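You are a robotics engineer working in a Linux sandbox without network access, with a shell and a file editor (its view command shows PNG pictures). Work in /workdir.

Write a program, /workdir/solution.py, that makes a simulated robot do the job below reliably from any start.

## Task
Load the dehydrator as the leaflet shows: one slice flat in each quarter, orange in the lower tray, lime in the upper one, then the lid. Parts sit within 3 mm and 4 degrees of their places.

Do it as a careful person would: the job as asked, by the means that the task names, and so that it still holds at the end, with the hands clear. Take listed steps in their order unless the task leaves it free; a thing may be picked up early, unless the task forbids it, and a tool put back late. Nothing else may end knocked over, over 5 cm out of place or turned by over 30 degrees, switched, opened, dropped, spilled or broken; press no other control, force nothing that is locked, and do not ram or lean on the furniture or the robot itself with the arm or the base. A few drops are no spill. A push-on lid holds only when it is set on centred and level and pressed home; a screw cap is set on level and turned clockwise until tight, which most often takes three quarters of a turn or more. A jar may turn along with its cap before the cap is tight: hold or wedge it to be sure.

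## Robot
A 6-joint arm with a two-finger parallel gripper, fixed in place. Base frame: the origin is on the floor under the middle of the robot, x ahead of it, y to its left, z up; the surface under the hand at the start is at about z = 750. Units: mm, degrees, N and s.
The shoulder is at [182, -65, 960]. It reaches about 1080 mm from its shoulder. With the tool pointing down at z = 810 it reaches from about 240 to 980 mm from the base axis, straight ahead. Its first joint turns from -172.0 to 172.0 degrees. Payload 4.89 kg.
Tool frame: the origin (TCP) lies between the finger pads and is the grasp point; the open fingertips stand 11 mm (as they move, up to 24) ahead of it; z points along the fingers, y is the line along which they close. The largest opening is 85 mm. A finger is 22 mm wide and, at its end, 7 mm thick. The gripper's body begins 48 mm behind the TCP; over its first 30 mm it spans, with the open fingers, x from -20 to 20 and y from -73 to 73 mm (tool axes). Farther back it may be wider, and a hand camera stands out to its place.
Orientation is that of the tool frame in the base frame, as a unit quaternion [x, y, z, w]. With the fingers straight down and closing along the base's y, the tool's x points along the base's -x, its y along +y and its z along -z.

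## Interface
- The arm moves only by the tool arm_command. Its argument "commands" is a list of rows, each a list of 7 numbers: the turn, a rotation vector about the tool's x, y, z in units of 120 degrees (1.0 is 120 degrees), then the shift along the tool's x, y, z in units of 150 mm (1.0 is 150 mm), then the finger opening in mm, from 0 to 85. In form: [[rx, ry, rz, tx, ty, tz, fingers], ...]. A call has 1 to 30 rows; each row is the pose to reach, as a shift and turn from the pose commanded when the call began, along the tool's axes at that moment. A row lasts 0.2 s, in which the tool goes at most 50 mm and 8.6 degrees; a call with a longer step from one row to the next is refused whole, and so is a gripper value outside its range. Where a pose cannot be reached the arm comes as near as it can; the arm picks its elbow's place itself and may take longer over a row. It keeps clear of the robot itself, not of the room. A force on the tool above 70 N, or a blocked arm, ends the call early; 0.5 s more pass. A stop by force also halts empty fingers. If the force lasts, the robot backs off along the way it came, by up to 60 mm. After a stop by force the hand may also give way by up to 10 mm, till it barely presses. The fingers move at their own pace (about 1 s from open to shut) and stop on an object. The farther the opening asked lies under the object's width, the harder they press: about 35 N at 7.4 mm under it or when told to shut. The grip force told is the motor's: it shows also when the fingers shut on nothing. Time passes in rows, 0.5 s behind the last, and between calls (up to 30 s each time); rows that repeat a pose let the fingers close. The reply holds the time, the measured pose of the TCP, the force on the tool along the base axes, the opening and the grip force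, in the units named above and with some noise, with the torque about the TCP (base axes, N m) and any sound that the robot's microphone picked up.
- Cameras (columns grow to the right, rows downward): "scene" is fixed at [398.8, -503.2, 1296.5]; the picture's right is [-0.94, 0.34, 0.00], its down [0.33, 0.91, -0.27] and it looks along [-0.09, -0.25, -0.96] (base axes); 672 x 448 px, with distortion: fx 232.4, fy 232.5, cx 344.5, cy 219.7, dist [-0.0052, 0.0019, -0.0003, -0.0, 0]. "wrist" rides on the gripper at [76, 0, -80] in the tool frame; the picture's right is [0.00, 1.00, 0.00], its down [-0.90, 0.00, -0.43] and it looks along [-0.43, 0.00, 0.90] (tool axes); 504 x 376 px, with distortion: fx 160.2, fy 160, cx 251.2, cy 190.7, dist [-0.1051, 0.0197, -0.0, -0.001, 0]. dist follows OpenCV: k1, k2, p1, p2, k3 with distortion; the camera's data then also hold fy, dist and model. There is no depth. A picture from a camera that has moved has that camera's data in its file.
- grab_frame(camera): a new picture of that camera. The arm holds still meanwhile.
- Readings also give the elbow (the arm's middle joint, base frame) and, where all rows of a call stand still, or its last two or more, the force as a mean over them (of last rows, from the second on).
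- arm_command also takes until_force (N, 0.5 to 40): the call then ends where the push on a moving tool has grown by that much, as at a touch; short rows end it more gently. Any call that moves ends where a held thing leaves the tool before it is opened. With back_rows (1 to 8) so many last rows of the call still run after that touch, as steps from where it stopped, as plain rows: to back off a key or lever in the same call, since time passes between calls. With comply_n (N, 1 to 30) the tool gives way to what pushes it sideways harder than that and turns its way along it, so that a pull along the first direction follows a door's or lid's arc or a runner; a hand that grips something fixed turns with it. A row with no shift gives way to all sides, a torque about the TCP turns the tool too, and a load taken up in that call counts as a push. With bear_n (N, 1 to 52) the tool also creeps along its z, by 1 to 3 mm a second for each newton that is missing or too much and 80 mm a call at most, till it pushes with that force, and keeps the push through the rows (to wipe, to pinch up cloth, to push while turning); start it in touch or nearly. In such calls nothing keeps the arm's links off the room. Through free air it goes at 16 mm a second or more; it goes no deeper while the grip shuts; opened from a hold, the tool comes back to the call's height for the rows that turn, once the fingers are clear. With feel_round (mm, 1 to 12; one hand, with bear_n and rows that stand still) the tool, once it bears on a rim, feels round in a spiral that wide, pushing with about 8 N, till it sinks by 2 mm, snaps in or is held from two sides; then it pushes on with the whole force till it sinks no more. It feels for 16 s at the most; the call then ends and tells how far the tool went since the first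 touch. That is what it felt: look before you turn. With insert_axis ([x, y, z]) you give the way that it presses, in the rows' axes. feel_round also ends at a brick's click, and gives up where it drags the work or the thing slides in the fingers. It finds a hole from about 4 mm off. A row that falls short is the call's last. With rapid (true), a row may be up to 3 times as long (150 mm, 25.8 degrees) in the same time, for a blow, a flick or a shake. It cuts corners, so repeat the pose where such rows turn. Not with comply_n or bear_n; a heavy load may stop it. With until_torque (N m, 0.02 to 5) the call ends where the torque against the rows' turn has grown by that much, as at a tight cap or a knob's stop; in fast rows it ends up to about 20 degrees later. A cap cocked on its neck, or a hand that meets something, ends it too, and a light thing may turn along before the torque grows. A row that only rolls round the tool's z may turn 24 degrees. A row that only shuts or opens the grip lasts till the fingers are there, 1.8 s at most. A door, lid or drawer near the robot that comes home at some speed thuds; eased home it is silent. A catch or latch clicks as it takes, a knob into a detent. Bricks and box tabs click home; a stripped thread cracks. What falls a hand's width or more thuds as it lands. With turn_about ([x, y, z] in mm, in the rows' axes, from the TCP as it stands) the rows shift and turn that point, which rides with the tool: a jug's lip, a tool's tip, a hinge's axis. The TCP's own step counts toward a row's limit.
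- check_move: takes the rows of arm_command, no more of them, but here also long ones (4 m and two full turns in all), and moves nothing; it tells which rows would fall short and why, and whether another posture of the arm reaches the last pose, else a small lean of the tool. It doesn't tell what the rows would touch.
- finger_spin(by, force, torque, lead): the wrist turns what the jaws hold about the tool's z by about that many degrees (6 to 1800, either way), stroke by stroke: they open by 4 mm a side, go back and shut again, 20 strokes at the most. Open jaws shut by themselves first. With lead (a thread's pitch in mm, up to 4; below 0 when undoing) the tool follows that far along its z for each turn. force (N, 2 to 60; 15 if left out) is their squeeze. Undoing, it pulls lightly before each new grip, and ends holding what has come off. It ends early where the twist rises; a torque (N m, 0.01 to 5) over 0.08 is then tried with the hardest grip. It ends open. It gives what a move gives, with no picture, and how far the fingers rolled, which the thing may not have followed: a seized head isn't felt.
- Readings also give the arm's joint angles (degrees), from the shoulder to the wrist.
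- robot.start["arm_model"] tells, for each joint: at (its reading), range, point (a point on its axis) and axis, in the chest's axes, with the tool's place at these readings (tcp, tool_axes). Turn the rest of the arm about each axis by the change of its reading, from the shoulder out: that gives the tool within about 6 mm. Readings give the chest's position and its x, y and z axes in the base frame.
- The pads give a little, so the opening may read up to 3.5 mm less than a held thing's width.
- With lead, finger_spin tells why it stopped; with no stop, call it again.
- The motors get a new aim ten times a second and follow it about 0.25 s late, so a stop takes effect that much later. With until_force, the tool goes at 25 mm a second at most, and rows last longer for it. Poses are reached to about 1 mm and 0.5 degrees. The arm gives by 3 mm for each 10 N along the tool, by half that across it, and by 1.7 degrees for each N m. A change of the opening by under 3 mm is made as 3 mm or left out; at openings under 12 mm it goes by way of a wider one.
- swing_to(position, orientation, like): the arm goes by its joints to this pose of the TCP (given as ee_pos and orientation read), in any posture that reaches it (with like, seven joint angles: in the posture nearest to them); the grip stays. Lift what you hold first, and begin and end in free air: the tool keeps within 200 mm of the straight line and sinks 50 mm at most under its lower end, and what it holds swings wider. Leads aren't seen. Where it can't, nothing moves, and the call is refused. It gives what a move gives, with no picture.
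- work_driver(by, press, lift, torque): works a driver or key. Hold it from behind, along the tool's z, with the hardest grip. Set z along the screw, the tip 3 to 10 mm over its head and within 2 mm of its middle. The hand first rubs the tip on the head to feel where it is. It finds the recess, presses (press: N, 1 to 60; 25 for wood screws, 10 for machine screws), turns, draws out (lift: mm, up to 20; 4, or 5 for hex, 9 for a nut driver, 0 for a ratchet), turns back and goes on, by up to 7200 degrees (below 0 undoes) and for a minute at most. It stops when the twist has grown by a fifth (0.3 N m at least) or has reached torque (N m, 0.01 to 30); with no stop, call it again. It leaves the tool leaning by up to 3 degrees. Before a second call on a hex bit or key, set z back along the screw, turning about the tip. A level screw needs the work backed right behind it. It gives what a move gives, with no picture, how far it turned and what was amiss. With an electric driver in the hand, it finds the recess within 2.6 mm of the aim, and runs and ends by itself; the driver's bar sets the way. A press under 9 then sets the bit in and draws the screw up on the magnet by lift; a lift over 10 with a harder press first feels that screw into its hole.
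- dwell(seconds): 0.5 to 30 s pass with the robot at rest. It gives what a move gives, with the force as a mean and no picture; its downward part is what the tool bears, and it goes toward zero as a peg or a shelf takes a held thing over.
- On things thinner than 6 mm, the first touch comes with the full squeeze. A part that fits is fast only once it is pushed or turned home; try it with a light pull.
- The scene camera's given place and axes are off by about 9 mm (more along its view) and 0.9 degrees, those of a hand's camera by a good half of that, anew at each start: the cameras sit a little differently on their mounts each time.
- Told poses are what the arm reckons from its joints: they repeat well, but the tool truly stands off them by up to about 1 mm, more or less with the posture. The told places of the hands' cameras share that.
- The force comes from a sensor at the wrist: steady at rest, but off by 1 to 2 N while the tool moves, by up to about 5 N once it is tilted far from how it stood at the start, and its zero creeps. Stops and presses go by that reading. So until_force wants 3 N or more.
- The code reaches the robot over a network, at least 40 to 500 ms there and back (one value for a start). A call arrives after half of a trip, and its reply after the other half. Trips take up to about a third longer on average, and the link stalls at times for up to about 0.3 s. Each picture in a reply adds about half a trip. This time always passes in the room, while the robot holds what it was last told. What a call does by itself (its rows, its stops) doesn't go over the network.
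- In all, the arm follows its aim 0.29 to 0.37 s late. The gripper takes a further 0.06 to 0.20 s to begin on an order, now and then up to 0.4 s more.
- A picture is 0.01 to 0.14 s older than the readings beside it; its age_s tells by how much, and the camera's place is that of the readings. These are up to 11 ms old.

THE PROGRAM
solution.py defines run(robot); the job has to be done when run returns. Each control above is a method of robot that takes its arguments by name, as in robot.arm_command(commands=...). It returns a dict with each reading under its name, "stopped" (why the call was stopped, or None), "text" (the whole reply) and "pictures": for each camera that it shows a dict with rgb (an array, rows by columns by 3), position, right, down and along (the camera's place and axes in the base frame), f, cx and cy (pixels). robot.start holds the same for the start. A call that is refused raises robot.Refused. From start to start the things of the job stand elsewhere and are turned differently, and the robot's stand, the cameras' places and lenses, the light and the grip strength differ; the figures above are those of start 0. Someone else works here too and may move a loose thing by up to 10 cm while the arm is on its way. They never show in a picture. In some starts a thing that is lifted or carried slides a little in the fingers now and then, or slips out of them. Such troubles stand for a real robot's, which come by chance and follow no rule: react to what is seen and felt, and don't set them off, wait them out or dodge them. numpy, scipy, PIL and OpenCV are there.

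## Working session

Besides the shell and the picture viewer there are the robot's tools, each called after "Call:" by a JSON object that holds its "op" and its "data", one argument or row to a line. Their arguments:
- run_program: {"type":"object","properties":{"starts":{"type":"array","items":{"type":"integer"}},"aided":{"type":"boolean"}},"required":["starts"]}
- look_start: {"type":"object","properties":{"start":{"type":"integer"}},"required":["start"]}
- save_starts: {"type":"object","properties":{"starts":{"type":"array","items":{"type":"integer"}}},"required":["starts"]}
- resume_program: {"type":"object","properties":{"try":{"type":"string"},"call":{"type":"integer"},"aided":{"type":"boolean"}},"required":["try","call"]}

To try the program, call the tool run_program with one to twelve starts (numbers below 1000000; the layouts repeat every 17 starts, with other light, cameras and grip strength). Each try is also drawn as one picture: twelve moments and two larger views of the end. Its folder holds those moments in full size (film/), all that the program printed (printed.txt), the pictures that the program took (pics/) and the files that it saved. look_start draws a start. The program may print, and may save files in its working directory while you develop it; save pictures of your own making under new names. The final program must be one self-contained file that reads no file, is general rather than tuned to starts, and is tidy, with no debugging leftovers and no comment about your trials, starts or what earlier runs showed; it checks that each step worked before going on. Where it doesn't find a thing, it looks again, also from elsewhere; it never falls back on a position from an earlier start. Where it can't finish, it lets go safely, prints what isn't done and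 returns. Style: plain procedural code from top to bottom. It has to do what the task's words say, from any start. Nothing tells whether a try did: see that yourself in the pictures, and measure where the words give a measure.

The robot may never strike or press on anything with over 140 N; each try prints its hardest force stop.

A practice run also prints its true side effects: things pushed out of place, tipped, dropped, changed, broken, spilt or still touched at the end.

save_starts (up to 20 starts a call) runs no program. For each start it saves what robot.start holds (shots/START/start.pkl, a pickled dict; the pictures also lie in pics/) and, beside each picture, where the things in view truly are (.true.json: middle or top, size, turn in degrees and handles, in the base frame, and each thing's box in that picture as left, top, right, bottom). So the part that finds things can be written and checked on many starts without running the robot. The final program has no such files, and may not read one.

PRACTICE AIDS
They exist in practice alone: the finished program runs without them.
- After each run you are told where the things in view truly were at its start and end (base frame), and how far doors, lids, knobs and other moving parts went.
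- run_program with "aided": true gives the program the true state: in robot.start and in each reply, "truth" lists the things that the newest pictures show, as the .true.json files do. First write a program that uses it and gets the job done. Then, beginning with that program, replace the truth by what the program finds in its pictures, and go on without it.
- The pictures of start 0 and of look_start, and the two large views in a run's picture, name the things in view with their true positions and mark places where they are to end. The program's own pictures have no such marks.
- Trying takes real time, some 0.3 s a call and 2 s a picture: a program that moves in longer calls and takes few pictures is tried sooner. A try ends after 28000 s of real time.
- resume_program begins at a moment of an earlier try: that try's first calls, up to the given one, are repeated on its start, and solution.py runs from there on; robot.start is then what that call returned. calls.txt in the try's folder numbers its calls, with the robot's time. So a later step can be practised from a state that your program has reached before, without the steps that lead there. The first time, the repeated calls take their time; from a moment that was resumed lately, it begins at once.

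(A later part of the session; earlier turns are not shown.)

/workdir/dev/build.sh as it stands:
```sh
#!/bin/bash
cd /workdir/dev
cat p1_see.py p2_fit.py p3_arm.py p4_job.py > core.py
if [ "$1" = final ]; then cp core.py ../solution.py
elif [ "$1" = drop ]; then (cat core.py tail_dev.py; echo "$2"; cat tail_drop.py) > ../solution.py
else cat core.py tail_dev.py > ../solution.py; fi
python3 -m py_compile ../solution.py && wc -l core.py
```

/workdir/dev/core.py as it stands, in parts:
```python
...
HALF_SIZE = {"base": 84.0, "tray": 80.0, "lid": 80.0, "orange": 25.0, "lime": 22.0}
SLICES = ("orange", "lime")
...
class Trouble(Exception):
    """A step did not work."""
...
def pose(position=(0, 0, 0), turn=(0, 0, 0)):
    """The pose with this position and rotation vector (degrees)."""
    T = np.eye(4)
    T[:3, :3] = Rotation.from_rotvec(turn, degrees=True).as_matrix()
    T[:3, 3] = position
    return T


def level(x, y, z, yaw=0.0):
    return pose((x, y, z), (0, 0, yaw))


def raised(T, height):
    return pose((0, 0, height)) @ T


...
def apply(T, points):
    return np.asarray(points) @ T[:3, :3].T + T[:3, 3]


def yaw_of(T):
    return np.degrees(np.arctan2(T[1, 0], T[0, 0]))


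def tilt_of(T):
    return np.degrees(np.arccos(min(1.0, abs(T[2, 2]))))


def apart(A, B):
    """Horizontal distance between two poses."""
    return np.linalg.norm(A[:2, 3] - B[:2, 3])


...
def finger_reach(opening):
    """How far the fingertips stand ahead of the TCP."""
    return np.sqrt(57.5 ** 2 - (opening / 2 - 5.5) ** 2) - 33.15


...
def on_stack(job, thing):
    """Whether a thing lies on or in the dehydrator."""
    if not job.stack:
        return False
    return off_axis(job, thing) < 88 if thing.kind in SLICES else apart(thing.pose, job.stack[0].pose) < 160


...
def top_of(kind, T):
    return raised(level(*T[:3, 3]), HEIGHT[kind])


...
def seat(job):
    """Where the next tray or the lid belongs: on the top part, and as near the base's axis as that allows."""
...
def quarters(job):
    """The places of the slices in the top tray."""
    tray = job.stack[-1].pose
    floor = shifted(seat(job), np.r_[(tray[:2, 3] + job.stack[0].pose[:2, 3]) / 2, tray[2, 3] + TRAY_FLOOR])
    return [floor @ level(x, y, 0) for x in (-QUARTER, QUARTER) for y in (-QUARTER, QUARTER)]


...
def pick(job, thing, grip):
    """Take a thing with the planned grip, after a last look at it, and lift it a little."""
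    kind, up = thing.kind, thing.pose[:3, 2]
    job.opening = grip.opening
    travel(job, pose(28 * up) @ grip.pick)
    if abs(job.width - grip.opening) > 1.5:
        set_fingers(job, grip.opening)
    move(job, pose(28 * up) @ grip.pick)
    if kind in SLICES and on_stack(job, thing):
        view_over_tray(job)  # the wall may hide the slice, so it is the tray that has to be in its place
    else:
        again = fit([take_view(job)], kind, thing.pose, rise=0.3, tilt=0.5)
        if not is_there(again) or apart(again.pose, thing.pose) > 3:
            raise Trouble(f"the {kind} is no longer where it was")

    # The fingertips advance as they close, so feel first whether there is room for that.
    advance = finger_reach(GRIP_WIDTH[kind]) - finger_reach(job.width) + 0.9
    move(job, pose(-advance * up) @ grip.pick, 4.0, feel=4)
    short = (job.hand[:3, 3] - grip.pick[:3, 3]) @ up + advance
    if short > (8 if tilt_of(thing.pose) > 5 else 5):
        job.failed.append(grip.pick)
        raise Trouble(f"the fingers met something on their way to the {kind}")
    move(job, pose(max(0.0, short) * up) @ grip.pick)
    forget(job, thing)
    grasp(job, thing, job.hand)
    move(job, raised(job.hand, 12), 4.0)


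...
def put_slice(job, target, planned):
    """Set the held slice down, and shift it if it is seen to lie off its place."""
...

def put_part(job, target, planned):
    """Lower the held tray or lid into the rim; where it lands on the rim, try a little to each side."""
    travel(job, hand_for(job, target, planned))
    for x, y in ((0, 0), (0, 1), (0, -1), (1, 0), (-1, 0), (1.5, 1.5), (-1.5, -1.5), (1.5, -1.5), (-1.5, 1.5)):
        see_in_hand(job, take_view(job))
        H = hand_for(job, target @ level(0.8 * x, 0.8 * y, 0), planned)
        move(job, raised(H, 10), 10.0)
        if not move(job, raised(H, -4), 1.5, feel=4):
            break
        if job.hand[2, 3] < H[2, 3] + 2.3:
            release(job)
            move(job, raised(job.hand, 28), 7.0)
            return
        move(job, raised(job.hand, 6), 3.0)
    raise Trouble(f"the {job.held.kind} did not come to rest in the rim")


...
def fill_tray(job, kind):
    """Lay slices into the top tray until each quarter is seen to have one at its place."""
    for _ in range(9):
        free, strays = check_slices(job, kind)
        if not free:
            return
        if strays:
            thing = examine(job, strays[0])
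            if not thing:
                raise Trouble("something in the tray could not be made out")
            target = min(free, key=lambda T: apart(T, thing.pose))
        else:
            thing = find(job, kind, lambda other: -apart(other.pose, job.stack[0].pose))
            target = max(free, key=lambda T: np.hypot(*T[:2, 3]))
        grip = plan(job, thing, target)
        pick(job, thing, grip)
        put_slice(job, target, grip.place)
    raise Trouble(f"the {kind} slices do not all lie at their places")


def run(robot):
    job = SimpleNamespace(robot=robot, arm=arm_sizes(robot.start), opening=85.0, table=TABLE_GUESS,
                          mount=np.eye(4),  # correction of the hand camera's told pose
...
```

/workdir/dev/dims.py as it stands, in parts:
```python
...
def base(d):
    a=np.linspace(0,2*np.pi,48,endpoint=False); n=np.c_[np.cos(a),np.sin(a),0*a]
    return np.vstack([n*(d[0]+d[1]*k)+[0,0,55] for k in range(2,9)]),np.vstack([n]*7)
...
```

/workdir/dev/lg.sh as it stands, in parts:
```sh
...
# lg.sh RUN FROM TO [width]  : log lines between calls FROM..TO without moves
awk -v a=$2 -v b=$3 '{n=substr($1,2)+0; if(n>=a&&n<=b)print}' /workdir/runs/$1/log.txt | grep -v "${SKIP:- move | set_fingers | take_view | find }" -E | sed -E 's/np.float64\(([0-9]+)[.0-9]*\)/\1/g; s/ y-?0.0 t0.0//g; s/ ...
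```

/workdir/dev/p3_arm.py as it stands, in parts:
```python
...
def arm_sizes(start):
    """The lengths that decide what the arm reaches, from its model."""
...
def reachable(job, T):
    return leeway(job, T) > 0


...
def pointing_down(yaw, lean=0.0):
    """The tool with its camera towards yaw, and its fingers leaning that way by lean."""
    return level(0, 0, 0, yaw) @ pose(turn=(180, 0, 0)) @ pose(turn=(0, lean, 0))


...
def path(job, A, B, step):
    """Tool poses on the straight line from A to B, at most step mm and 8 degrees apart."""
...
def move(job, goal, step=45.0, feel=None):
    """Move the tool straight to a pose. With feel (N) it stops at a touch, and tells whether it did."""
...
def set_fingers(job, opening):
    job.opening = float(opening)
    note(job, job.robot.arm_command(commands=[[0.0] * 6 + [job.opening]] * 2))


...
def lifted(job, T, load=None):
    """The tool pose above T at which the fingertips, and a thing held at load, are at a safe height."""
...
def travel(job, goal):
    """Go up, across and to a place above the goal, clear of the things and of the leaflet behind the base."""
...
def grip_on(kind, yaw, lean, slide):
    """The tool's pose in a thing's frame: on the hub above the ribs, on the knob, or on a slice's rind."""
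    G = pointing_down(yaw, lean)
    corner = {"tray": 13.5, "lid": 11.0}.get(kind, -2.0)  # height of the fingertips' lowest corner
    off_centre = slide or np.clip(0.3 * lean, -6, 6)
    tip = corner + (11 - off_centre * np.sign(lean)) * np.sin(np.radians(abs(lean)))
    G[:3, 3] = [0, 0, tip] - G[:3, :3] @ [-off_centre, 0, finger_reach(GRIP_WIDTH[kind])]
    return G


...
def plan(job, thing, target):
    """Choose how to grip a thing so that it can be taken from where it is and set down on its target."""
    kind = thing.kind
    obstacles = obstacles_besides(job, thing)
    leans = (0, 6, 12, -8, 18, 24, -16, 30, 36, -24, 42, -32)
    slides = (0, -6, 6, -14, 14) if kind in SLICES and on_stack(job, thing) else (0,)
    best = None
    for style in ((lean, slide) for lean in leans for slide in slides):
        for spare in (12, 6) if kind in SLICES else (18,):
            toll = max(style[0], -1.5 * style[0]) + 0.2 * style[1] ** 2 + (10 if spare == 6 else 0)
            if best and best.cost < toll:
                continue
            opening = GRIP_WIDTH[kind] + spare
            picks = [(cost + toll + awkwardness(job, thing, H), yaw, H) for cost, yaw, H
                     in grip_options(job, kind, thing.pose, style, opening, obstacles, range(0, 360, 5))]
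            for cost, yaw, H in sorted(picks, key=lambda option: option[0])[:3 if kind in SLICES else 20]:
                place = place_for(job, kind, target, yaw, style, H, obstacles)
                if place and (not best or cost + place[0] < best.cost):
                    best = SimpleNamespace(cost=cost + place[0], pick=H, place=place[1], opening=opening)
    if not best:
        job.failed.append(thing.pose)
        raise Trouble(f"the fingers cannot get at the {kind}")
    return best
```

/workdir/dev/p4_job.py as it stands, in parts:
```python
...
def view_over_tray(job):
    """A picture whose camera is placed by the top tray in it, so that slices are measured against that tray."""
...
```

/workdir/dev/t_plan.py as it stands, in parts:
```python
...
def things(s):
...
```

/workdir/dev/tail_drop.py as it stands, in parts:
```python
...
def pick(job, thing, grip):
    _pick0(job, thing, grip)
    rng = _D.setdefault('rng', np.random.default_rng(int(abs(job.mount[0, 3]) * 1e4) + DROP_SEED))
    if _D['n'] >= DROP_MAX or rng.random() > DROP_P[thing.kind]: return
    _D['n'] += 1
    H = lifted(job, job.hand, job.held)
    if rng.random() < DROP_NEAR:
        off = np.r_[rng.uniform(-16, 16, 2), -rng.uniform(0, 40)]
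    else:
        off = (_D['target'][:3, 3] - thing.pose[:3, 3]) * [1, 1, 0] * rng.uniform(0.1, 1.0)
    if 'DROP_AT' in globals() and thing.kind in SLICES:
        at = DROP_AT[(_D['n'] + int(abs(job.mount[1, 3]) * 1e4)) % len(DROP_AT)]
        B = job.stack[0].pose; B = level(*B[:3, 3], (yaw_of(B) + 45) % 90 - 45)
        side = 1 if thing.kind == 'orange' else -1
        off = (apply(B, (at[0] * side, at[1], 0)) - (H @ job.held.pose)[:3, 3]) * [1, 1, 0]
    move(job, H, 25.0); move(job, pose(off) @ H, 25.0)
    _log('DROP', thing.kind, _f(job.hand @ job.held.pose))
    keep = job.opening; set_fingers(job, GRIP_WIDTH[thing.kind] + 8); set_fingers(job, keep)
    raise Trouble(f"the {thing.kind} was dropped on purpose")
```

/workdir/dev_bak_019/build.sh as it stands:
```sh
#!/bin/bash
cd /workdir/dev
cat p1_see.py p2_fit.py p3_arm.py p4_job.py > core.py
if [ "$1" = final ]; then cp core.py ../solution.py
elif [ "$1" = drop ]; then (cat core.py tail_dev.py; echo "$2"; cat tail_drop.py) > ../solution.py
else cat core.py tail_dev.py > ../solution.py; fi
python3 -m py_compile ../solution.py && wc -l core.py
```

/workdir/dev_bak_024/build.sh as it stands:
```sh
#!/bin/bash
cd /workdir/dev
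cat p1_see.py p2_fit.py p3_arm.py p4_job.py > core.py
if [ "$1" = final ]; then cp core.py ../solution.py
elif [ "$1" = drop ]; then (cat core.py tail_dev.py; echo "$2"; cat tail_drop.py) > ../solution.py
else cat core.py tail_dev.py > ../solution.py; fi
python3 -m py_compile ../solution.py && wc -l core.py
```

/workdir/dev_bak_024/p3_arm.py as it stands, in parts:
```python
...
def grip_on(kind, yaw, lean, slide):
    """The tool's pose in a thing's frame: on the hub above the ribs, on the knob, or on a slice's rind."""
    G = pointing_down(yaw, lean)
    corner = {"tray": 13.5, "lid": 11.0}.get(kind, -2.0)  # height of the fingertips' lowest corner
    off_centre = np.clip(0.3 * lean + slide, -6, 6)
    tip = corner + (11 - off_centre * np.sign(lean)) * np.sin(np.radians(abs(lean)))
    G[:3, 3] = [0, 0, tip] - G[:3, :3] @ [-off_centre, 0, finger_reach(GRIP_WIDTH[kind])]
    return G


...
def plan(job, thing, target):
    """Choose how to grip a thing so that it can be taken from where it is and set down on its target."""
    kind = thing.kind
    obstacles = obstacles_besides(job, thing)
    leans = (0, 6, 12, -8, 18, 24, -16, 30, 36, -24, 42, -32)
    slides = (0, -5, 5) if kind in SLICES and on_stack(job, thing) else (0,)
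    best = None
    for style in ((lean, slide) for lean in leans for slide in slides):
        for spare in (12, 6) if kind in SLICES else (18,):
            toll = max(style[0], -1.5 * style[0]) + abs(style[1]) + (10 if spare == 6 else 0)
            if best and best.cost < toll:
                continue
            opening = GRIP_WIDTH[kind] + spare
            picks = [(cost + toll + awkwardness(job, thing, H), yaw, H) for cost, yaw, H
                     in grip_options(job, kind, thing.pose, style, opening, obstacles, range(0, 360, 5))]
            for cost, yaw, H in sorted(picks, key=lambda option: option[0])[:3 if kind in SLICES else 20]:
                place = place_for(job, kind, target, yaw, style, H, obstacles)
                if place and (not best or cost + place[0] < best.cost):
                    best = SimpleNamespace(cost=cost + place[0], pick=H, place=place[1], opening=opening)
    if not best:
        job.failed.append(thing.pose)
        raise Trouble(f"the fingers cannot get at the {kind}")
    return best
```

```bash
cd /workdir/dev; cat > t_mc2.py <<'E'
import os; os.environ['OMP_NUM_THREADS']='1'; os.environ['OPENBLAS_NUM_THREADS']='1'
exec(open('t_plan.py').read().split("for s in range(17):")[0])
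import sys
rng=np.random.default_rng(int(sys.argv[1]))
for s in rng.integers(17,size=int(sys.argv[2])):
    T=things(s); base=[t for t in T if t.kind=='base'][0]
    job=SimpleNamespace(arm=arm_sizes(d),held=None,table=750,loose=[],stack=[base],failed=[],rows={},middle=base.pose,inwards=np.array([0,-1.,0]),hand=level(400,-600,1000)@pointing_down(90),width=85)
    kind=SLICES[rng.integers(2)]
    for _ in range(1+(kind=='lime')): job.stack.append(SimpleNamespace(kind='tray',pose=seat(job)))
    Q=quarters(job); q=rng.integers(4); r=HALF_SIZE[kind]
    sg=np.sign(apply(np.linalg.inv(job.stack[-1].pose),Q[q][:3,3])[:2])
    xy=np.clip(rng.uniform(r-5,77-r+12,2),r+1.5,77-r)
    th=SimpleNamespace(kind=kind,pose=job.stack[-1].pose@level(*(xy*sg),7))
    job.loose=[th]; t0=time.time()
    try:
        g=plan(job,th,Q[q]); G=np.linalg.inv(th.pose)@g.pick
        print(s,kind,xy.round(),f'cost {g.cost:.0f} tilt {tilt_of(g.pick):.0f} off {np.hypot(*G[:2,3]):.0f} open {g.opening} {time.time()-t0:.0f}s',flush=True)
    except Trouble: print(s,kind,xy.round(),'XXX',f'{time.time()-t0:.0f}s',flush=True)
E
(python3 t_mc2.py 1 20 > /tmp/a.txt & python3 t_mc2.py 2 20 > /tmp/b.txt; wait); cat /tmp/a.txt /tmp/b.txt
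```

```text
8 lime [44. 33.] cost 24 tilt 0 off 6 open 50.0 6s
8 orange [33. 40.] cost 54 tilt 0 off 0 open 56.0 9s
12 lime [37. 27.] cost 27 tilt 0 off 6 open 50.0 6s
16 lime [55. 31.] cost 100 tilt 36 off 18 open 50.0 7s
0 orange [52. 52.] cost 141 tilt 24 off 21 open 56.0 8s
2 orange [44. 32.] cost 53 tilt 6 off 8 open 56.0 6s
13 lime [55. 43.] cost 42 tilt 12 off 10 open 50.0 10s
16 orange [47. 52.] cost 121 tilt 24 off 21 open 56.0 10s
4 orange [52. 26.] cost 146 tilt 36 off 24 open 62.0 12s
5 lime [40. 24.] cost 49 tilt 12 off 1 open 50.0 13s
14 orange [52. 46.] cost 119 tilt 36 off 17 open 56.0 8s
7 lime [55. 42.] cost 39 tilt 12 off 10 open 50.0 7s
4 lime [55. 24.] cost 97 tilt 24 off 22 open 50.0 17s
14 lime [51. 55.] cost 81 tilt 6 off 16 open 50.0 12s
4 lime [55. 27.] cost 84 tilt 30 off 16 open 56.0 12s
6 orange [52. 52.] cost 138 tilt 24 off 21 open 56.0 11s
10 lime [41. 31.] cost 42 tilt 8 off 1 open 50.0 7s
9 lime [49. 53.] cost 67 tilt 0 off 14 open 50.0 15s
1 orange [32. 29.] cost 68 tilt 24 off 14 open 56.0 10s
0 lime [55. 55.] cost 104 tilt 0 off 14 open 50.0 14s
14 orange [27. 39.] cost 88 tilt 8 off 1 open 56.0 9s
4 lime [38. 49.] cost 23 tilt 0 off 0 open 50.0 6s
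1 lime [51. 37.] cost 26 tilt 0 off 0 open 50.0 7s
5 orange [35. 42.] cost 46 tilt 0 off 6 open 56.0 8s
7 lime [55. 33.] cost 57 tilt 0 off 6 open 50.0 11s
13 lime [41. 52.] cost 35 tilt 0 off 6 open 50.0 9s
7 lime [24. 27.] cost 65 tilt 24 off 14 open 56.0 16s
1 orange [50. 52.] cost 148 tilt 24 off 21 open 56.0 10s
5 lime [37. 43.] cost 13 tilt 0 off 0 open 50.0 3s
10 lime [55. 39.] cost 32 tilt 0 off 0 open 50.0 9s
13 orange [47. 52.] cost 134 tilt 30 off 23 open 56.0 13s
12 orange [50. 35.] cost 58 tilt 0 off 6 open 56.0 5s
16 lime [28. 24.] cost 56 tilt 24 off 14 open 56.0 11s
3 lime [52. 40.] cost 39 tilt 18 off 12 open 50.0 7s
14 orange [52. 37.] cost 63 tilt 0 off 0 open 56.0 7s
0 lime [47. 55.] cost 67 tilt 0 off 14 open 50.0 10s
9 lime [27. 26.] cost 77 tilt 0 off 14 open 50.0 12s
4 orange [47. 26.] cost 89 tilt 24 off 14 open 56.0 12s
3 orange [52. 26.] cost 138 tilt 36 off 24 open 62.0 10s
11 orange [41. 47.] cost 53 tilt 0 off 6 open 56.0 7s
```

```bash
cd /workdir/dev; python3 - <<'E'
s=open('p3_arm.py').read()
s=s.replace("off_centre = slide or np.clip(0.3 * lean, -6, 6)","off_centre = slide if abs(slide) > 6 else np.clip(0.3 * lean + slide, -6, 6)")
old=s[s.index("    slides = (0, -6, 6, -14, 14)"):s.index("        for spare in (12, 6)")]
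new='''    styles = [(lean, 0) for lean in leans]
    if kind in SLICES and on_stack(job, thing):
        # In a tight place the pads slide aside, in a corner so far that only their lower edges bear.
        styles += [(lean, slide) for lean in leans for slide in (-5, 5, -14, 14) if abs(slide) < 6 or lean * slide >= 0]
    best = None
    for style in styles:
'''
s=s.replace(old,new)
open('p3_arm.py','w').write(s)
E
./build.sh; sed -n 266,296p p3_arm.py; (python3 t_mc2.py 1 20 > /tmp/a.txt & python3 t_mc2.py 2 20 > /tmp/b.txt; wait); cat /tmp/a.txt /tmp/b.txt | awk '{printf "%s | ", $0; if(NR%2==0)print ""}'
```

```text
1218 core.py
    return cost + 30 * sum(apart(H, T) < 4 and abs(closing @ T[:3, 1]) > 0.95 for T in job.failed)


def plan(job, thing, target):
    """Choose how to grip a thing so that it can be taken from where it is and set down on its target."""
    kind = thing.kind
    obstacles = obstacles_besides(job, thing)
    leans = (0, 6, 12, -8, 18, 24, -16, 30, 36, -24, 42, -32)
    styles = [(lean, 0) for lean in leans]
    if kind in SLICES and on_stack(job, thing):
        # In a tight place the pads slide aside, in a corner so far that only their lower edges bear.
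        styles += [(lean, slide) for lean in leans for slide in (-5, 5, -14, 14) if abs(slide) < 6 or lean * slide >= 0]
    best = None
    for style in styles:
        for spare in (12, 6) if kind in SLICES else (18,):
            toll = max(style[0], -1.5 * style[0]) + 0.2 * style[1] ** 2 + (10 if spare == 6 else 0)
            if best and best.cost < toll:
                continue
            opening = GRIP_WIDTH[kind] + spare
            picks = [(cost + toll + awkwardness(job, thing, H), yaw, H) for cost, yaw, H
                     in grip_options(job, kind, thing.pose, style, opening, obstacles, range(0, 360, 5))]
            for cost, yaw, H in sorted(picks, key=lambda option: option[0])[:3 if kind in SLICES else 20]:
                place = place_for(job, kind, target, yaw, style, H, obstacles)
                if place and (not best or cost + place[0] < best.cost):
                    best = SimpleNamespace(cost=cost + place[0], pick=H, place=place[1], opening=opening)
    if not best:
        job.failed.append(thing.pose)
        raise Trouble(f"the fingers cannot get at the {kind}")
    return best
8 lime [44. 33.] cost 22 tilt 0 off 5 open 50.0 7s | 8 orange [33. 40.] cost 54 tilt 0 off 0 open 56.0 9s | 
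12 lime [37. 27.] cost 24 tilt 0 off 5 open 50.0 7s | 16 lime [55. 31.] XXX 5s | 
0 orange [52. 52.] XXX 5s | 2 orange [44. 32.] cost 50 tilt 0 off 5 open 56.0 6s | 
13 lime [55. 43.] cost 56 tilt 0 off 5 open 50.0 12s | 16 orange [47. 52.] XXX 8s | 
4 orange [52. 26.] XXX 8s | 5 lime [40. 24.] cost 49 tilt 12 off 1 open 50.0 13s | 
14 orange [52. 46.] XXX 5s | 7 lime [55. 42.] cost 54 tilt 0 off 5 open 50.0 9s | 
4 lime [55. 24.] cost 98 tilt 0 off 14 open 50.0 15s | 14 lime [51. 55.] cost 85 tilt 0 off 14 open 50.0 13s | 
4 lime [55. 27.] cost 90 tilt 0 off 14 open 50.0 13s | 6 orange [52. 52.] XXX 8s | 
10 lime [41. 31.] cost 38 tilt 8 off 6 open 50.0 6s | 9 lime [49. 53.] cost 67 tilt 0 off 14 open 50.0 12s | 
1 orange [32. 29.] cost 70 tilt 18 off 6 open 62.0 9s | 0 lime [55. 55.] cost 104 tilt 0 off 14 open 50.0 12s | 
14 orange [27. 39.] cost 70 tilt 12 off 6 open 56.0 8s | 4 lime [38. 49.] cost 23 tilt 0 off 0 open 50.0 6s | 
1 lime [51. 37.] cost 26 tilt 0 off 0 open 50.0 6s | 5 orange [35. 42.] cost 36 tilt 0 off 5 open 56.0 7s | 
7 lime [55. 33.] cost 60 tilt 0 off 5 open 50.0 12s | 13 lime [41. 52.] cost 26 tilt 0 off 5 open 50.0 8s | 
7 lime [24. 27.] cost 81 tilt 0 off 14 open 50.0 13s | 1 orange [50. 52.] XXX 8s | 
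5 lime [37. 43.] cost 13 tilt 0 off 0 open 50.0 3s | 10 lime [55. 39.] cost 32 tilt 0 off 0 open 50.0 9s | 
13 orange [47. 52.] XXX 8s | 12 orange [50. 35.] cost 54 tilt 0 off 5 open 56.0 4s | 
16 lime [28. 24.] cost 76 tilt 0 off 14 open 50.0 13s | 3 lime [52. 40.] cost 32 tilt 6 off 5 open 50.0 11s | 
14 orange [52. 37.] cost 63 tilt 0 off 0 open 56.0 10s | 0 lime [47. 55.] cost 67 tilt 0 off 14 open 50.0 10s | 
9 lime [27. 26.] cost 77 tilt 0 off 14 open 50.0 12s | 4 orange [47. 26.] cost 147 tilt 18 off 7 open 56.0 9s | 
3 orange [52. 26.] XXX 8s | 11 orange [41. 47.] cost 38 tilt 0 off 5 open 56.0 4s | 
```

```bash
cd /workdir/dev; cp ../dev_bak_024/p3_arm.py /tmp/p3_mid.py; python3 - <<'E'
s=open('p3_arm.py').read()
s=s.replace("off_centre = slide if abs(slide) > 6 else np.clip(0.3 * lean + slide, -6, 6)","off_centre = np.clip(0.3 * lean + slide, -6, 6)")
old=s[s.index("    styles = [(lean, 0) for lean in leans]"):s.index("        for spare in (12, 6)")]
new='''    slides = (0, -5, 5) if kind in SLICES and on_stack(job, thing) else (0,)
    best = None
    for style in ((lean, slide) for lean in leans for slide in slides):
'''
s=s.replace(old,new)
s=s.replace("+ 0.2 * style[1] ** 2 +","+ abs(style[1]) +")
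s=s.replace('''    if not best:
        job.failed.append(thing.pose)
        raise Trouble(f"the fingers cannot get at the {kind}")
    return best
''','''    return best
''')
s=s.replace('''"""Choose how to grip a thing so that it can be taken from where it is and set down on its target."""''',
 '''"""The best grip, if any, with which a thing can be taken from where it is and set down on its target."""''')
open('p3_arm.py','w').write(s)
s=open('p4_job.py').read()
s=s.replace('''    kind, up = thing.kind, thing.pose[:3, 2]
    job.opening = grip.opening
''','''    kind, up = thing.kind, thing.pose[:3, 2]
    if not grip:
        raise Trouble(f"the fingers cannot get at the {kind}")
    job.opening = grip.opening
''')
s=s.replace('''def put_part(job, target, planned):''','''def drag(job, thing, target):
    """Draw a slice that lies hemmed in to its place, with a light touch of the shut fingers on its top."""
    top = top_of(thing.kind, thing.pose)
    touches = [top @ pointing_down(yaw_of(job.hand) + turn, lean) @ pose((min(11, lean), 0, -finger_reach(0)))
               for lean in (0, 12, 24, 36) for turn in range(0, 360, 30)]
    H = next((T for T in touches if reachable(job, T) and reachable(job, lifted(job, T))), touches[0])
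    job.opening = 0.0
    travel(job, H)
    set_fingers(job, 0)
    move(job, raised(H, 12), 10.0)
    if not move(job, raised(H, -8), 1.5, feel=3):
        raise Trouble(f"the {thing.kind} was not felt")
    move(job, pose((target - top)[:3, 3] * [1, 1, 0]) @ job.hand, 2.0)
    move(job, raised(job.hand, 28), 7.0)


def put_part(job, target, planned):''')
s=s.replace('''        grip = plan(job, thing, target)
        pick(job, thing, grip)
        put_slice(job, target, grip.place)
''','''        grip = plan(job, thing, target)
        if apart(thing.pose, target) < 25 and (not grip or grip.cost > 45):
            job.failed.append(thing.pose)
            drag(job, thing, target)
        else:
            pick(job, thing, grip)
            put_slice(job, target, grip.place)
''')
open('p4_job.py','w').write(s)
E
cat tail_dev.py; python3 - <<'E'
import sys; sys.path.insert(0,'/workdir/dev')
import subprocess; subprocess.run('./build.sh',cwd='/workdir/dev')
from core import *
for lean in (0,12,36):
    T=pointing_down(0,lean)@pose((min(11,lean),0,-finger_reach(0)))
    print(apply(T,[[x,0,finger_reach(0)] for x in (-11,11)]).round(1))
E
```

```text
# ======== dev logging (not part of the final program)
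import pickle as _pk, time as _time, traceback as _tb
_LOG = open('log.txt', 'w'); _VIEWS = []; _TRUTH = {}; _N = [0, 0.0]
def _f(T): return f"({T[0,3]:.1f},{T[1,3]:.1f},{T[2,3]:.1f} y{yaw_of(T):.1f} t{tilt_of(T):.1f})"
def _s(a):
    if isinstance(a, np.ndarray) and a.shape == (4, 4): return _f(a)
    if isinstance(a, SimpleNamespace):
        if hasattr(a, 'kind'): return f"{a.kind}{_f(a.pose)}q{getattr(a,'quality',0):.2f}"
        if hasattr(a, 'pick'): return f"cost {a.cost:.1f} pick {_f(a.pick)} place {_f(a.place)} open {a.opening}"
        if hasattr(a, 'picture'): return f"view{getattr(a,'n','')}"
        return ''
    if isinstance(a, (list, tuple)): return '[' + ' '.join(_s(x) for x in a) + ']'
    if isinstance(a, float): return f'{a:.1f}'
    return '' if callable(a) else str(a)
def _log(*a): print(f'[{_N[0]} {_N[1]:.0f}s]', *a, file=_LOG, flush=True)
def _wrap(name):
    f = globals()[name]
    def g(*a, **k):
        try: r = f(*a, **k)
        except Trouble as e:
            _log(name, _s(a[1:]), 'TROUBLE', e); raise
        extra = ''
        if name == 'move': extra = f'at {_f(a[0].hand)} w{a[0].width} F{a[0].squeeze}' + (' feel' if k.get('feel') else '')
        if name == 'survey': extra = _s(a[0].loose)
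        if name == 'calibrate': extra = f'mount {np.round(a[0].mount[:3,3],1)} {np.round(turn_between(np.eye(4), a[0].mount),2)} table {a[0].table:.1f} {_s(a[0].stack)}'
        if name == 'see_in_hand': extra = a[0].held.kind + _f(a[0].hand @ a[0].held.pose) + ' in hand ' + str(np.round(a[0].held.pose[:3, 3], 1))
        if name in ('check_stack', 'check_slices'): extra = _s(a[0].stack)
        if name == 'take_view':
            r.n = len(_VIEWS); job = a[0]
            _VIEWS.append(dict(picture=r.picture, mount=job.mount, hand=job.hand, width=job.width, truth=_TRUTH.get('last'), call=_N[0], held=job.held and (job.held.kind, job.held.pose)))
        _log(name, _s(a[1:]), '->', _s(r), extra); return r
    globals()[name] = g
for _n in 'move take_view survey examine find calibrate check_stack check_slices plan see_in_hand spot add_part fill_tray let_go set_fingers second_look follow_stack put_part put_slice pick'.split(): _wrap(_n)
_run = run
class _Proxy:
    def __init__(s, r): s.r = r; s.start = r.start; s.Refused = r.Refused
    def __getattr__(s, n):
        def g(**k):
            r = getattr(s.r, n)(**k); _N[0] += 1; _N[1] = r.get('clock', _N[1])
            if r.get('stopped') and 'changed by as much' not in r['stopped']: _log('STOPPED', r['stopped'])
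            snd = [l for l in r['text'].split('\n') if 'sound' in l.lower() or 'heard' in l.lower()]
            if snd: _log('SOUND', snd)
            if n == 'grab_frame' and 'truth' in r:
                _TRUTH['last'] = r['truth']
                now = [(t['name'].replace('dehydrator ', '').replace('drying ', '').replace(' slice', '').replace('draining ', ''), *[int(v) for v in t['centre']], int(t.get('yaw', 0)), t.get('tilt')) for t in r['truth'] if 'yaw' in t and any(k in t['name'] for k in ('dehyd', 'tray', 'slice', 'rack', 'leaflet'))]
                new = [t for t in now if t not in _TRUTH.setdefault('seen', set())]
                _TRUTH['seen'] |= set(now)
                if new: _log('TRUTH', new)
            return r
        return g
def _summary():
    pass
def run(robot):
    t0 = _time.process_time()
    try: _run(_Proxy(robot))
    except Exception: _log(_tb.format_exc()); raise
    finally:
        _pk.dump(_VIEWS, open('views.pkl', 'wb')); _summary(); _log('cpu', _time.process_time() - t0); _LOG.close()
1234 core.py
[[-11.   0.   0.]
 [ 11.   0.   0.]]
[[ 0.   0.   0. ]
 [21.5  0.   4.6]]
[[ 0.   0.   0. ]
 [17.8  0.  12.9]]
```

```bash
cd /workdir/dev; python3 - <<'E'
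s=open('p4_job.py').read()
s=s.replace('''    set_fingers(job, 0)
    move(job, raised(H, 12), 10.0)
''','''    set_fingers(job, 0)
    view_over_tray(job)
    move(job, raised(H, 12), 10.0)
''')
s=s.replace('''            job.failed.append(thing.pose)
            drag(job''','''            drag(job''')
open('p4_job.py','w').write(s)
s=open('tail_dev.py').read()
s=s.replace("put_slice pick'","put_slice pick drag'")
open('tail_dev.py','w').write(s)
s=open('tail_drop.py').read()
s=s.replace("at[0] * side, at[1], 0)) -","np.sign(at[0]) * (abs(at[0]) + 3 * (side < 0)) * side, np.sign(at[1]) * (abs(at[1]) + 3 * (side < 0)), 0)) -")
open('tail_drop.py','w').write(s)
E
./build.sh drop "DROP_SEED=3; DROP_MAX=5; DROP_NEAR=0.0; DROP_P=dict(tray=0,lid=0,orange=0.5,lime=0.7); DROP_AT=[(50,50),(-50,-49),(49,-30),(-48,50),(29,29),(50,-50),(-50,29)]"
```

```text
1234 core.py
```

Call:
{"op": "run_program", "data": {
  "starts": [61,58,55,48],
  "aided": true
}}

```text
start 61: the program ran to its end; ended at 765 s after 493 calls; force stops 0; side effects: none; picture: runs/025_start61/film.png
truly, at the start (base frame, mm): dehydrator base middle [469.0, -780.0, 781.0], turned -179.0 degrees; drying tray middle [705.0, -789.0, 765.0], turned -177.0 degrees; orange slice middle [724.0, -630.0, 767.0], turned 169.0 degrees; orange slice middle [661.0, -618.0, 767.0], turned -151.0 degrees; orange slice middle [597.0, -606.0, 767.0], turned -111.0 degrees; orange slice middle [533.0, -594.0, 767.0], turned -71.0 degrees; drying tray middle [265.0, -764.0, 765.0], turned 177.0 degrees; lime slice middle [411.0, -628.0, 767.0], turned 175.0 degrees; lime slice middle [346.0, -622.0, 767.0], turned -145.0 degrees; lime slice middle [282.0, -616.0, 767.0], turned -105.0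 degrees; lime slice middle [217.0, -611.0, 767.0], turned -65.0 degrees; dehydrator lid middle [38.0, -708.0, 765.0], turned -43.0 degrees
truly, at the end (base frame, mm): dehydrator base middle [469.0, -780.0, 781.0], turned -179.0 degrees; drying tray middle [469.0, -781.0, 822.0], turned -180.0 degrees; drying tray middle [469.0, -781.0, 847.0], turned -180.0 degrees; dehydrator lid middle [469.0, -781.0, 872.0], turned 1.0 degrees; leaflet middle [469.0, -992.0, 883.0], turned 179.0 degrees; draining rack middle [314.0, -619.0, 757.0], turned 175.0 degrees; draining rack middle [629.0, -612.0, 757.0], turned 169.0 degrees
At the orange slices: the orange was dropped on purpose.
At the orange slices: the orange was dropped on purpose.
At the lime slices: the lime was dropped on purpose.
At the lime slices: the lime was dropped on purpose.
At the lime slices: the lime was dropped on purpose.
The dehydrator is loaded.

start 58: the program ran to its end; ended at 688 s after 346 calls; force stops 0; side effects: none; picture: runs/025_start58/film.png
truly, at the start (base frame, mm): dehydrator base middle [328.0, -768.0, 781.0], turned -175.0 degrees; drying tray middle [563.0, -767.0, 765.0], turned -179.0 degrees; orange slice middle [597.0, -591.0, 767.0], turned -175.0 degrees; orange slice middle [532.0, -597.0, 767.0], turned -135.0 degrees; orange slice middle [467.0, -602.0, 767.0], turned -95.0 degrees; orange slice middle [402.0, -608.0, 767.0], turned -55.0 degrees; drying tray middle [95.0, -777.0, 765.0], turned -171.0 degrees; lime slice middle [303.0, -622.0, 767.0], turned 168.0 degrees; lime slice middle [240.0, -608.0, 767.0], turned -152.0 degrees; lime slice middle [177.0, -594.0, 767.0], turned -112.0 degrees; lime slice middle [113.0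, -580.0, 767.0], turned -72.0 degrees; dehydrator lid middle [-131.0, -715.0, 765.0], turned 61.0 degrees; draining rack middle [208.0, -601.0, 757.0], turned 168.0 degrees
truly, at the end (base frame, mm): dehydrator base middle [273.0, -783.0, 781.0], turned -163.0 degrees; drying tray middle [274.0, -785.0, 822.0], turned -163.0 degrees; orange slice middle [325.0, -812.0, 817.0], turned 152.0 degrees; orange slice middle [246.0, -836.0, 817.0], turned -167.0 degrees; orange slice middle [298.0, -738.0, 817.0], turned -126.0 degrees; orange slice middle [300.0, -734.0, 823.0], turned -18.0 degrees; drying tray middle [70.0, -790.0, 765.0], turned -169.0 degrees; lime slice middle [303.0, -622.0, 767.0], turned 168.0 degrees; lime slice middle [240.0, -608.0, 767.0], turned -152.0 degrees; lime slice middle [177.0, -594.0, 767.0], turned -112.0 degrees; lime slice middle [113.0, -580.0, 767.0], turned -72.0 degrees; dehydrator lid middle [-131.0, -715.0, 765.0], turned 61.0 degrees; leaflet middle [243.0, -989.0, 883.0], turned -180.0 degrees; draining rack middle [208.0, -601.0, 757.0], turned 168.0 degrees; draining rack middle [499.0, -600.0, 757.0], turned -175.0 degrees
At finding the base: the base was not seen from all sides.
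At the orange slices: the orange was dropped on purpose.
At the orange slices: no orange was found.
At the orange slices: no orange was found.
At the orange slices: no orange was found.
At the orange slices: no orange was found.
At the orange slices: no orange was found.
At the orange slices: no orange was found.
At the orange slices: no orange was found.
Not done: the orange slices, the upper tray, the lime slices, the lid

start 55: the program ran to its end; ended at 884 s after 518 calls; force stops 0; side effects: none; picture: runs/025_start55/film.png
truly, at the start (base frame, mm): dehydrator base middle [407.0, -724.0, 781.0], turned -179.0 degrees; drying tray middle [609.0, -744.0, 765.0], turned 178.0 degrees; orange slice middle [718.0, -572.0, 767.0], turned -180.0 degrees; orange slice middle [653.0, -572.0, 767.0], turned -140.0 degrees; orange slice middle [588.0, -572.0, 767.0], turned -100.0 degrees; orange slice middle [523.0, -572.0, 767.0], turned -60.0 degrees; drying tray middle [186.0, -724.0, 765.0], turned -175.0 degrees; lime slice middle [418.0, -585.0, 767.0], turned 169.0 degrees; lime slice middle [355.0, -572.0, 767.0], turned -151.0 degrees; lime slice middle [291.0, -560.0, 767.0], turned -111.0 degrees; lime slice middle [227.0, -547.0, 767.0], turned -71.0 degrees; dehydrator lid middle [-13.0, -744.0, 765.0], turned 93.0 degrees; draining rack middle [323.0, -566.0, 757.0], turned 169.0 degrees; draining rack middle [620.0, -572.0, 757.0], turned -180.0 degrees
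truly, at the end (base frame, mm): dehydrator base middle [407.0, -724.0, 781.0], turned -179.0 degrees; drying tray middle [407.0, -726.0, 822.0], turned -179.0 degrees; orange slice middle [450.0, -765.0, 817.0], turned -142.0 degrees; orange slice middle [367.0, -767.0, 817.0], turned -58.0 degrees; orange slice middle [365.0, -686.0, 823.0], turned -67.0 degrees; drying tray middle [186.0, -724.0, 765.0], turned -175.0 degrees; lime slice middle [418.0, -585.0, 767.0], turned 169.0 degrees; lime slice middle [355.0, -572.0, 767.0], turned -151.0 degrees; lime slice middle [291.0, -560.0, 767.0], turned -111.0 degrees; lime slice middle [227.0, -547.0, 767.0], turned -71.0 degrees; dehydrator lid middle [-13.0, -744.0, 765.0], turned 93.0 degrees; leaflet middle [441.0, -941.0, 883.0], turned -179.0 degrees; draining rack middle [323.0, -566.0, 757.0], turned 169.0 degrees; draining rack middle [620.0, -572.0, 757.0], turned -180.0 degrees
At the orange slices: the orange was dropped on purpose.
At the orange slices: the orange was dropped on purpose.
At the orange slices: the orange was dropped on purpose.
At the orange slices: the orange was dropped on purpose.
At the orange slices: the orange was dropped on purpose.
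At the orange slices: no orange was found.
At the orange slices: no orange was found.
At the orange slices: no orange was found.
Not done: the orange slices, the upper tray, the lime slices, the lid

start 48: the program ran to its end; ended at 755 s after 426 calls; force stops 0; side effects: none; picture: runs/025_start48/film.png
truly, at the start (base frame, mm): dehydrator base middle [432.0, -723.0, 781.0], turned -6.0 degrees; drying tray middle [712.0, -685.0, 765.0], turned -94.0 degrees; orange slice middle [659.0, -526.0, 767.0], turned -172.0 degrees; orange slice middle [595.0, -534.0, 767.0], turned -132.0 degrees; orange slice middle [531.0, -543.0, 767.0], turned -92.0 degrees; orange slice middle [466.0, -552.0, 767.0], turned -52.0 degrees; drying tray middle [229.0, -737.0, 765.0], turned -173.0 degrees; lime slice middle [374.0, -571.0, 767.0], turned 179.0 degrees; lime slice middle [309.0, -570.0, 767.0], turned -141.0 degrees; lime slice middle [244.0, -569.0, 767.0], turned -101.0 degrees; lime slice middle [179.0, -567.0, 767.0], turned -61.0 degrees; dehydrator lid middle [0.0, -633.0, 765.0], turned -54.0 degrees; tea towel middle [-511.0, -561.0, 911.0], its own corners [[-745.0, -896.0, 911.0], [-282.0, -892.0, 912.0], [-274.0, -230.0, 911.0], [-737.0, -235.0, 911.0]], 100% lying open
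truly, at the end (base frame, mm): dehydrator base middle [504.0, -729.0, 781.0], turned -6.0 degrees; drying tray middle [504.0, -728.0, 822.0], turned -96.0 degrees; orange slice middle [467.0, -683.0, 817.0], turned 102.0 degrees; orange slice middle [536.0, -775.0, 817.0], turned 173.0 degrees; orange slice middle [458.0, -764.0, 817.0], turned -88.0 degrees; orange slice middle [540.0, -772.0, 823.0], turned -64.0 degrees; drying tray middle [229.0, -737.0, 765.0], turned -173.0 degrees; lime slice middle [374.0, -571.0, 767.0], turned 179.0 degrees; lime slice middle [309.0, -570.0, 767.0], turned -141.0 degrees; lime slice middle [244.0, -569.0, 767.0], turned -101.0 degrees; lime slice middle [179.0, -567.0, 767.0], turned -61.0 degrees; dehydrator lid middle [0.0, -633.0, 765.0], turned -54.0 degrees; leaflet middle [420.0, -941.0, 883.0], turned 180.0 degrees; draining rack middle [563.0, -539.0, 757.0], turned -172.0 degrees; draining rack middle [277.0, -569.0, 757.0], turned 179.0 degrees
At finding the base: the base was not seen from all sides.
At the orange slices: the orange was dropped on purpose.
At the orange slices: the orange was dropped on purpose.
At the orange slices: the orange was dropped on purpose.
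At the orange slices: the orange was dropped on purpose.
At the orange slices: no orange was found.
At the orange slices: no orange was found.
At the orange slices: no orange was found.
At the orange slices: no orange was found.
Not done: the orange slices, the upper tray, the lime slices, the lid
```

```bash
cd /workdir/dev; grep -n -E "DROP|drag|check_slices|plan " ../runs/025_start58/log.txt | sed -E 's/ \[base.*//; s/ y-?0.0 t0.0//g' | cut -c1-250 | head -16
```

```text
77:[45 77s] plan [tray(563.3,-767.2,750.2 y0.8 t0.0)q0.98 (273.6,-784.8,806.8 y17.0 t0.0)] -> cost 7.3 pick (562.6,-767.2,788.3 y0.8 t6.0) place (273.0,-785.0,844.9 y17.0 t6.0) open 48.0 
107:[63 99s] check_slices [orange] -> [[(246.3,-836.5,813.8 y17.0 t0.0) (222.4,-758.0,813.8 y17.0 t0.0) (324.8,-812.5,813.8 y17.0 t0.0) (300.9,-734.1,813.8 y17.0 t0.0)] []]
116:[67 104s] plan [orange(596.2,-591.6,763.8)q0.91 (324.8,-812.5,813.8 y17.0 t0.0)] -> cost 9.3 pick (596.2,-591.6,782.7 y5.0 t0.0) place (324.8,-812.5,832.7 y-28.0 t0.0) open 62.0 
145:[85 131s] check_slices [orange] -> [[(246.2,-836.2,813.8 y16.9 t0.0) (222.3,-757.8,813.8 y16.9 t0.0) (300.8,-733.9,813.8 y16.9 t0.0)] []]
154:[89 137s] plan [orange(531.9,-597.2,763.8)q0.93 (246.2,-836.2,813.8 y16.9 t0.0)] -> cost 5.6 pick (531.9,-597.2,782.7 y5.0 t0.0) place (246.2,-836.2,832.7 y-28.1 t0.0) open 62.0 
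183:[107 162s] check_slices [orange] -> [[(222.4,-758.1,813.8 y16.9 t0.0) (300.8,-734.2,813.8 y16.9 t0.0)] []]
192:[111 166s] plan [orange(466.9,-602.9,763.8)q0.93 (300.8,-734.2,813.8 y16.9 t0.0)] -> cost 13.0 pick (466.9,-602.9,782.7 y5.0 t0.0) place (300.8,-734.2,832.7 y-28.1 t0.0) open 62.0 
222:[129 191s] check_slices [orange] -> [[(222.3,-758.0,813.8 y16.9 t0.0)] []]
231:[133 195s] plan [orange(402.4,-608.1,763.8)q0.97 (222.3,-758.0,813.8 y16.9 t0.0)] -> cost 11.5 pick (402.4,-608.1,782.7 y5.0 t0.0) place (222.3,-758.0,832.7 y-28.1 t0.0) open 62.0 
242:[142 209s] DROP orange (293.2,-749.0,860.1 y-0.0 t0.4)
258:[149 216s] check_slices [orange] -> [[(222.3,-757.8,813.8 y16.9 t0.0) (300.8,-733.9,813.8 y16.9 t0.0)] [orange(292.5,-749.2,813.9)q0.83]]
266:[153 219s] plan [orange(292.5,-750.0,818.1 y-0.2 t3.1)q0.77 (300.8,-733.9,813.8 y16.9 t0.0)] -> cost 33.5 pick (288.2,-751.3,838.3 y25.0 t3.9) place (298.2,-738.7,833.8 y61.9 t6.0) open 62.0 
298:[171 253s] check_slices [orange] -> [[(222.4,-757.9,813.8 y17.0 t0.0) (300.8,-734.0,813.8 y17.0 t0.0)] [orange(303.5,-730.8,813.9 y-0.0 t0.1)q0.85]]
306:[175 256s] plan [orange(303.7,-731.5,820.1 y-0.1 t6.0)q0.82 (300.8,-734.0,813.8 y17.0 t0.0)] -> cost 21.3 pick (299.4,-736.7,838.5 y60.2 t6.0) place (298.4,-738.4,832.7 y62.0 t0.0) open 56.0 
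338:[193 281s] check_slices [orange] -> [[(222.3,-758.0,813.8 y16.9 t0.0)] []]
382:[214 340s] check_slices [orange] -> [[(222.3,-758.0,813.8 y16.9 t0.0)] []]
```

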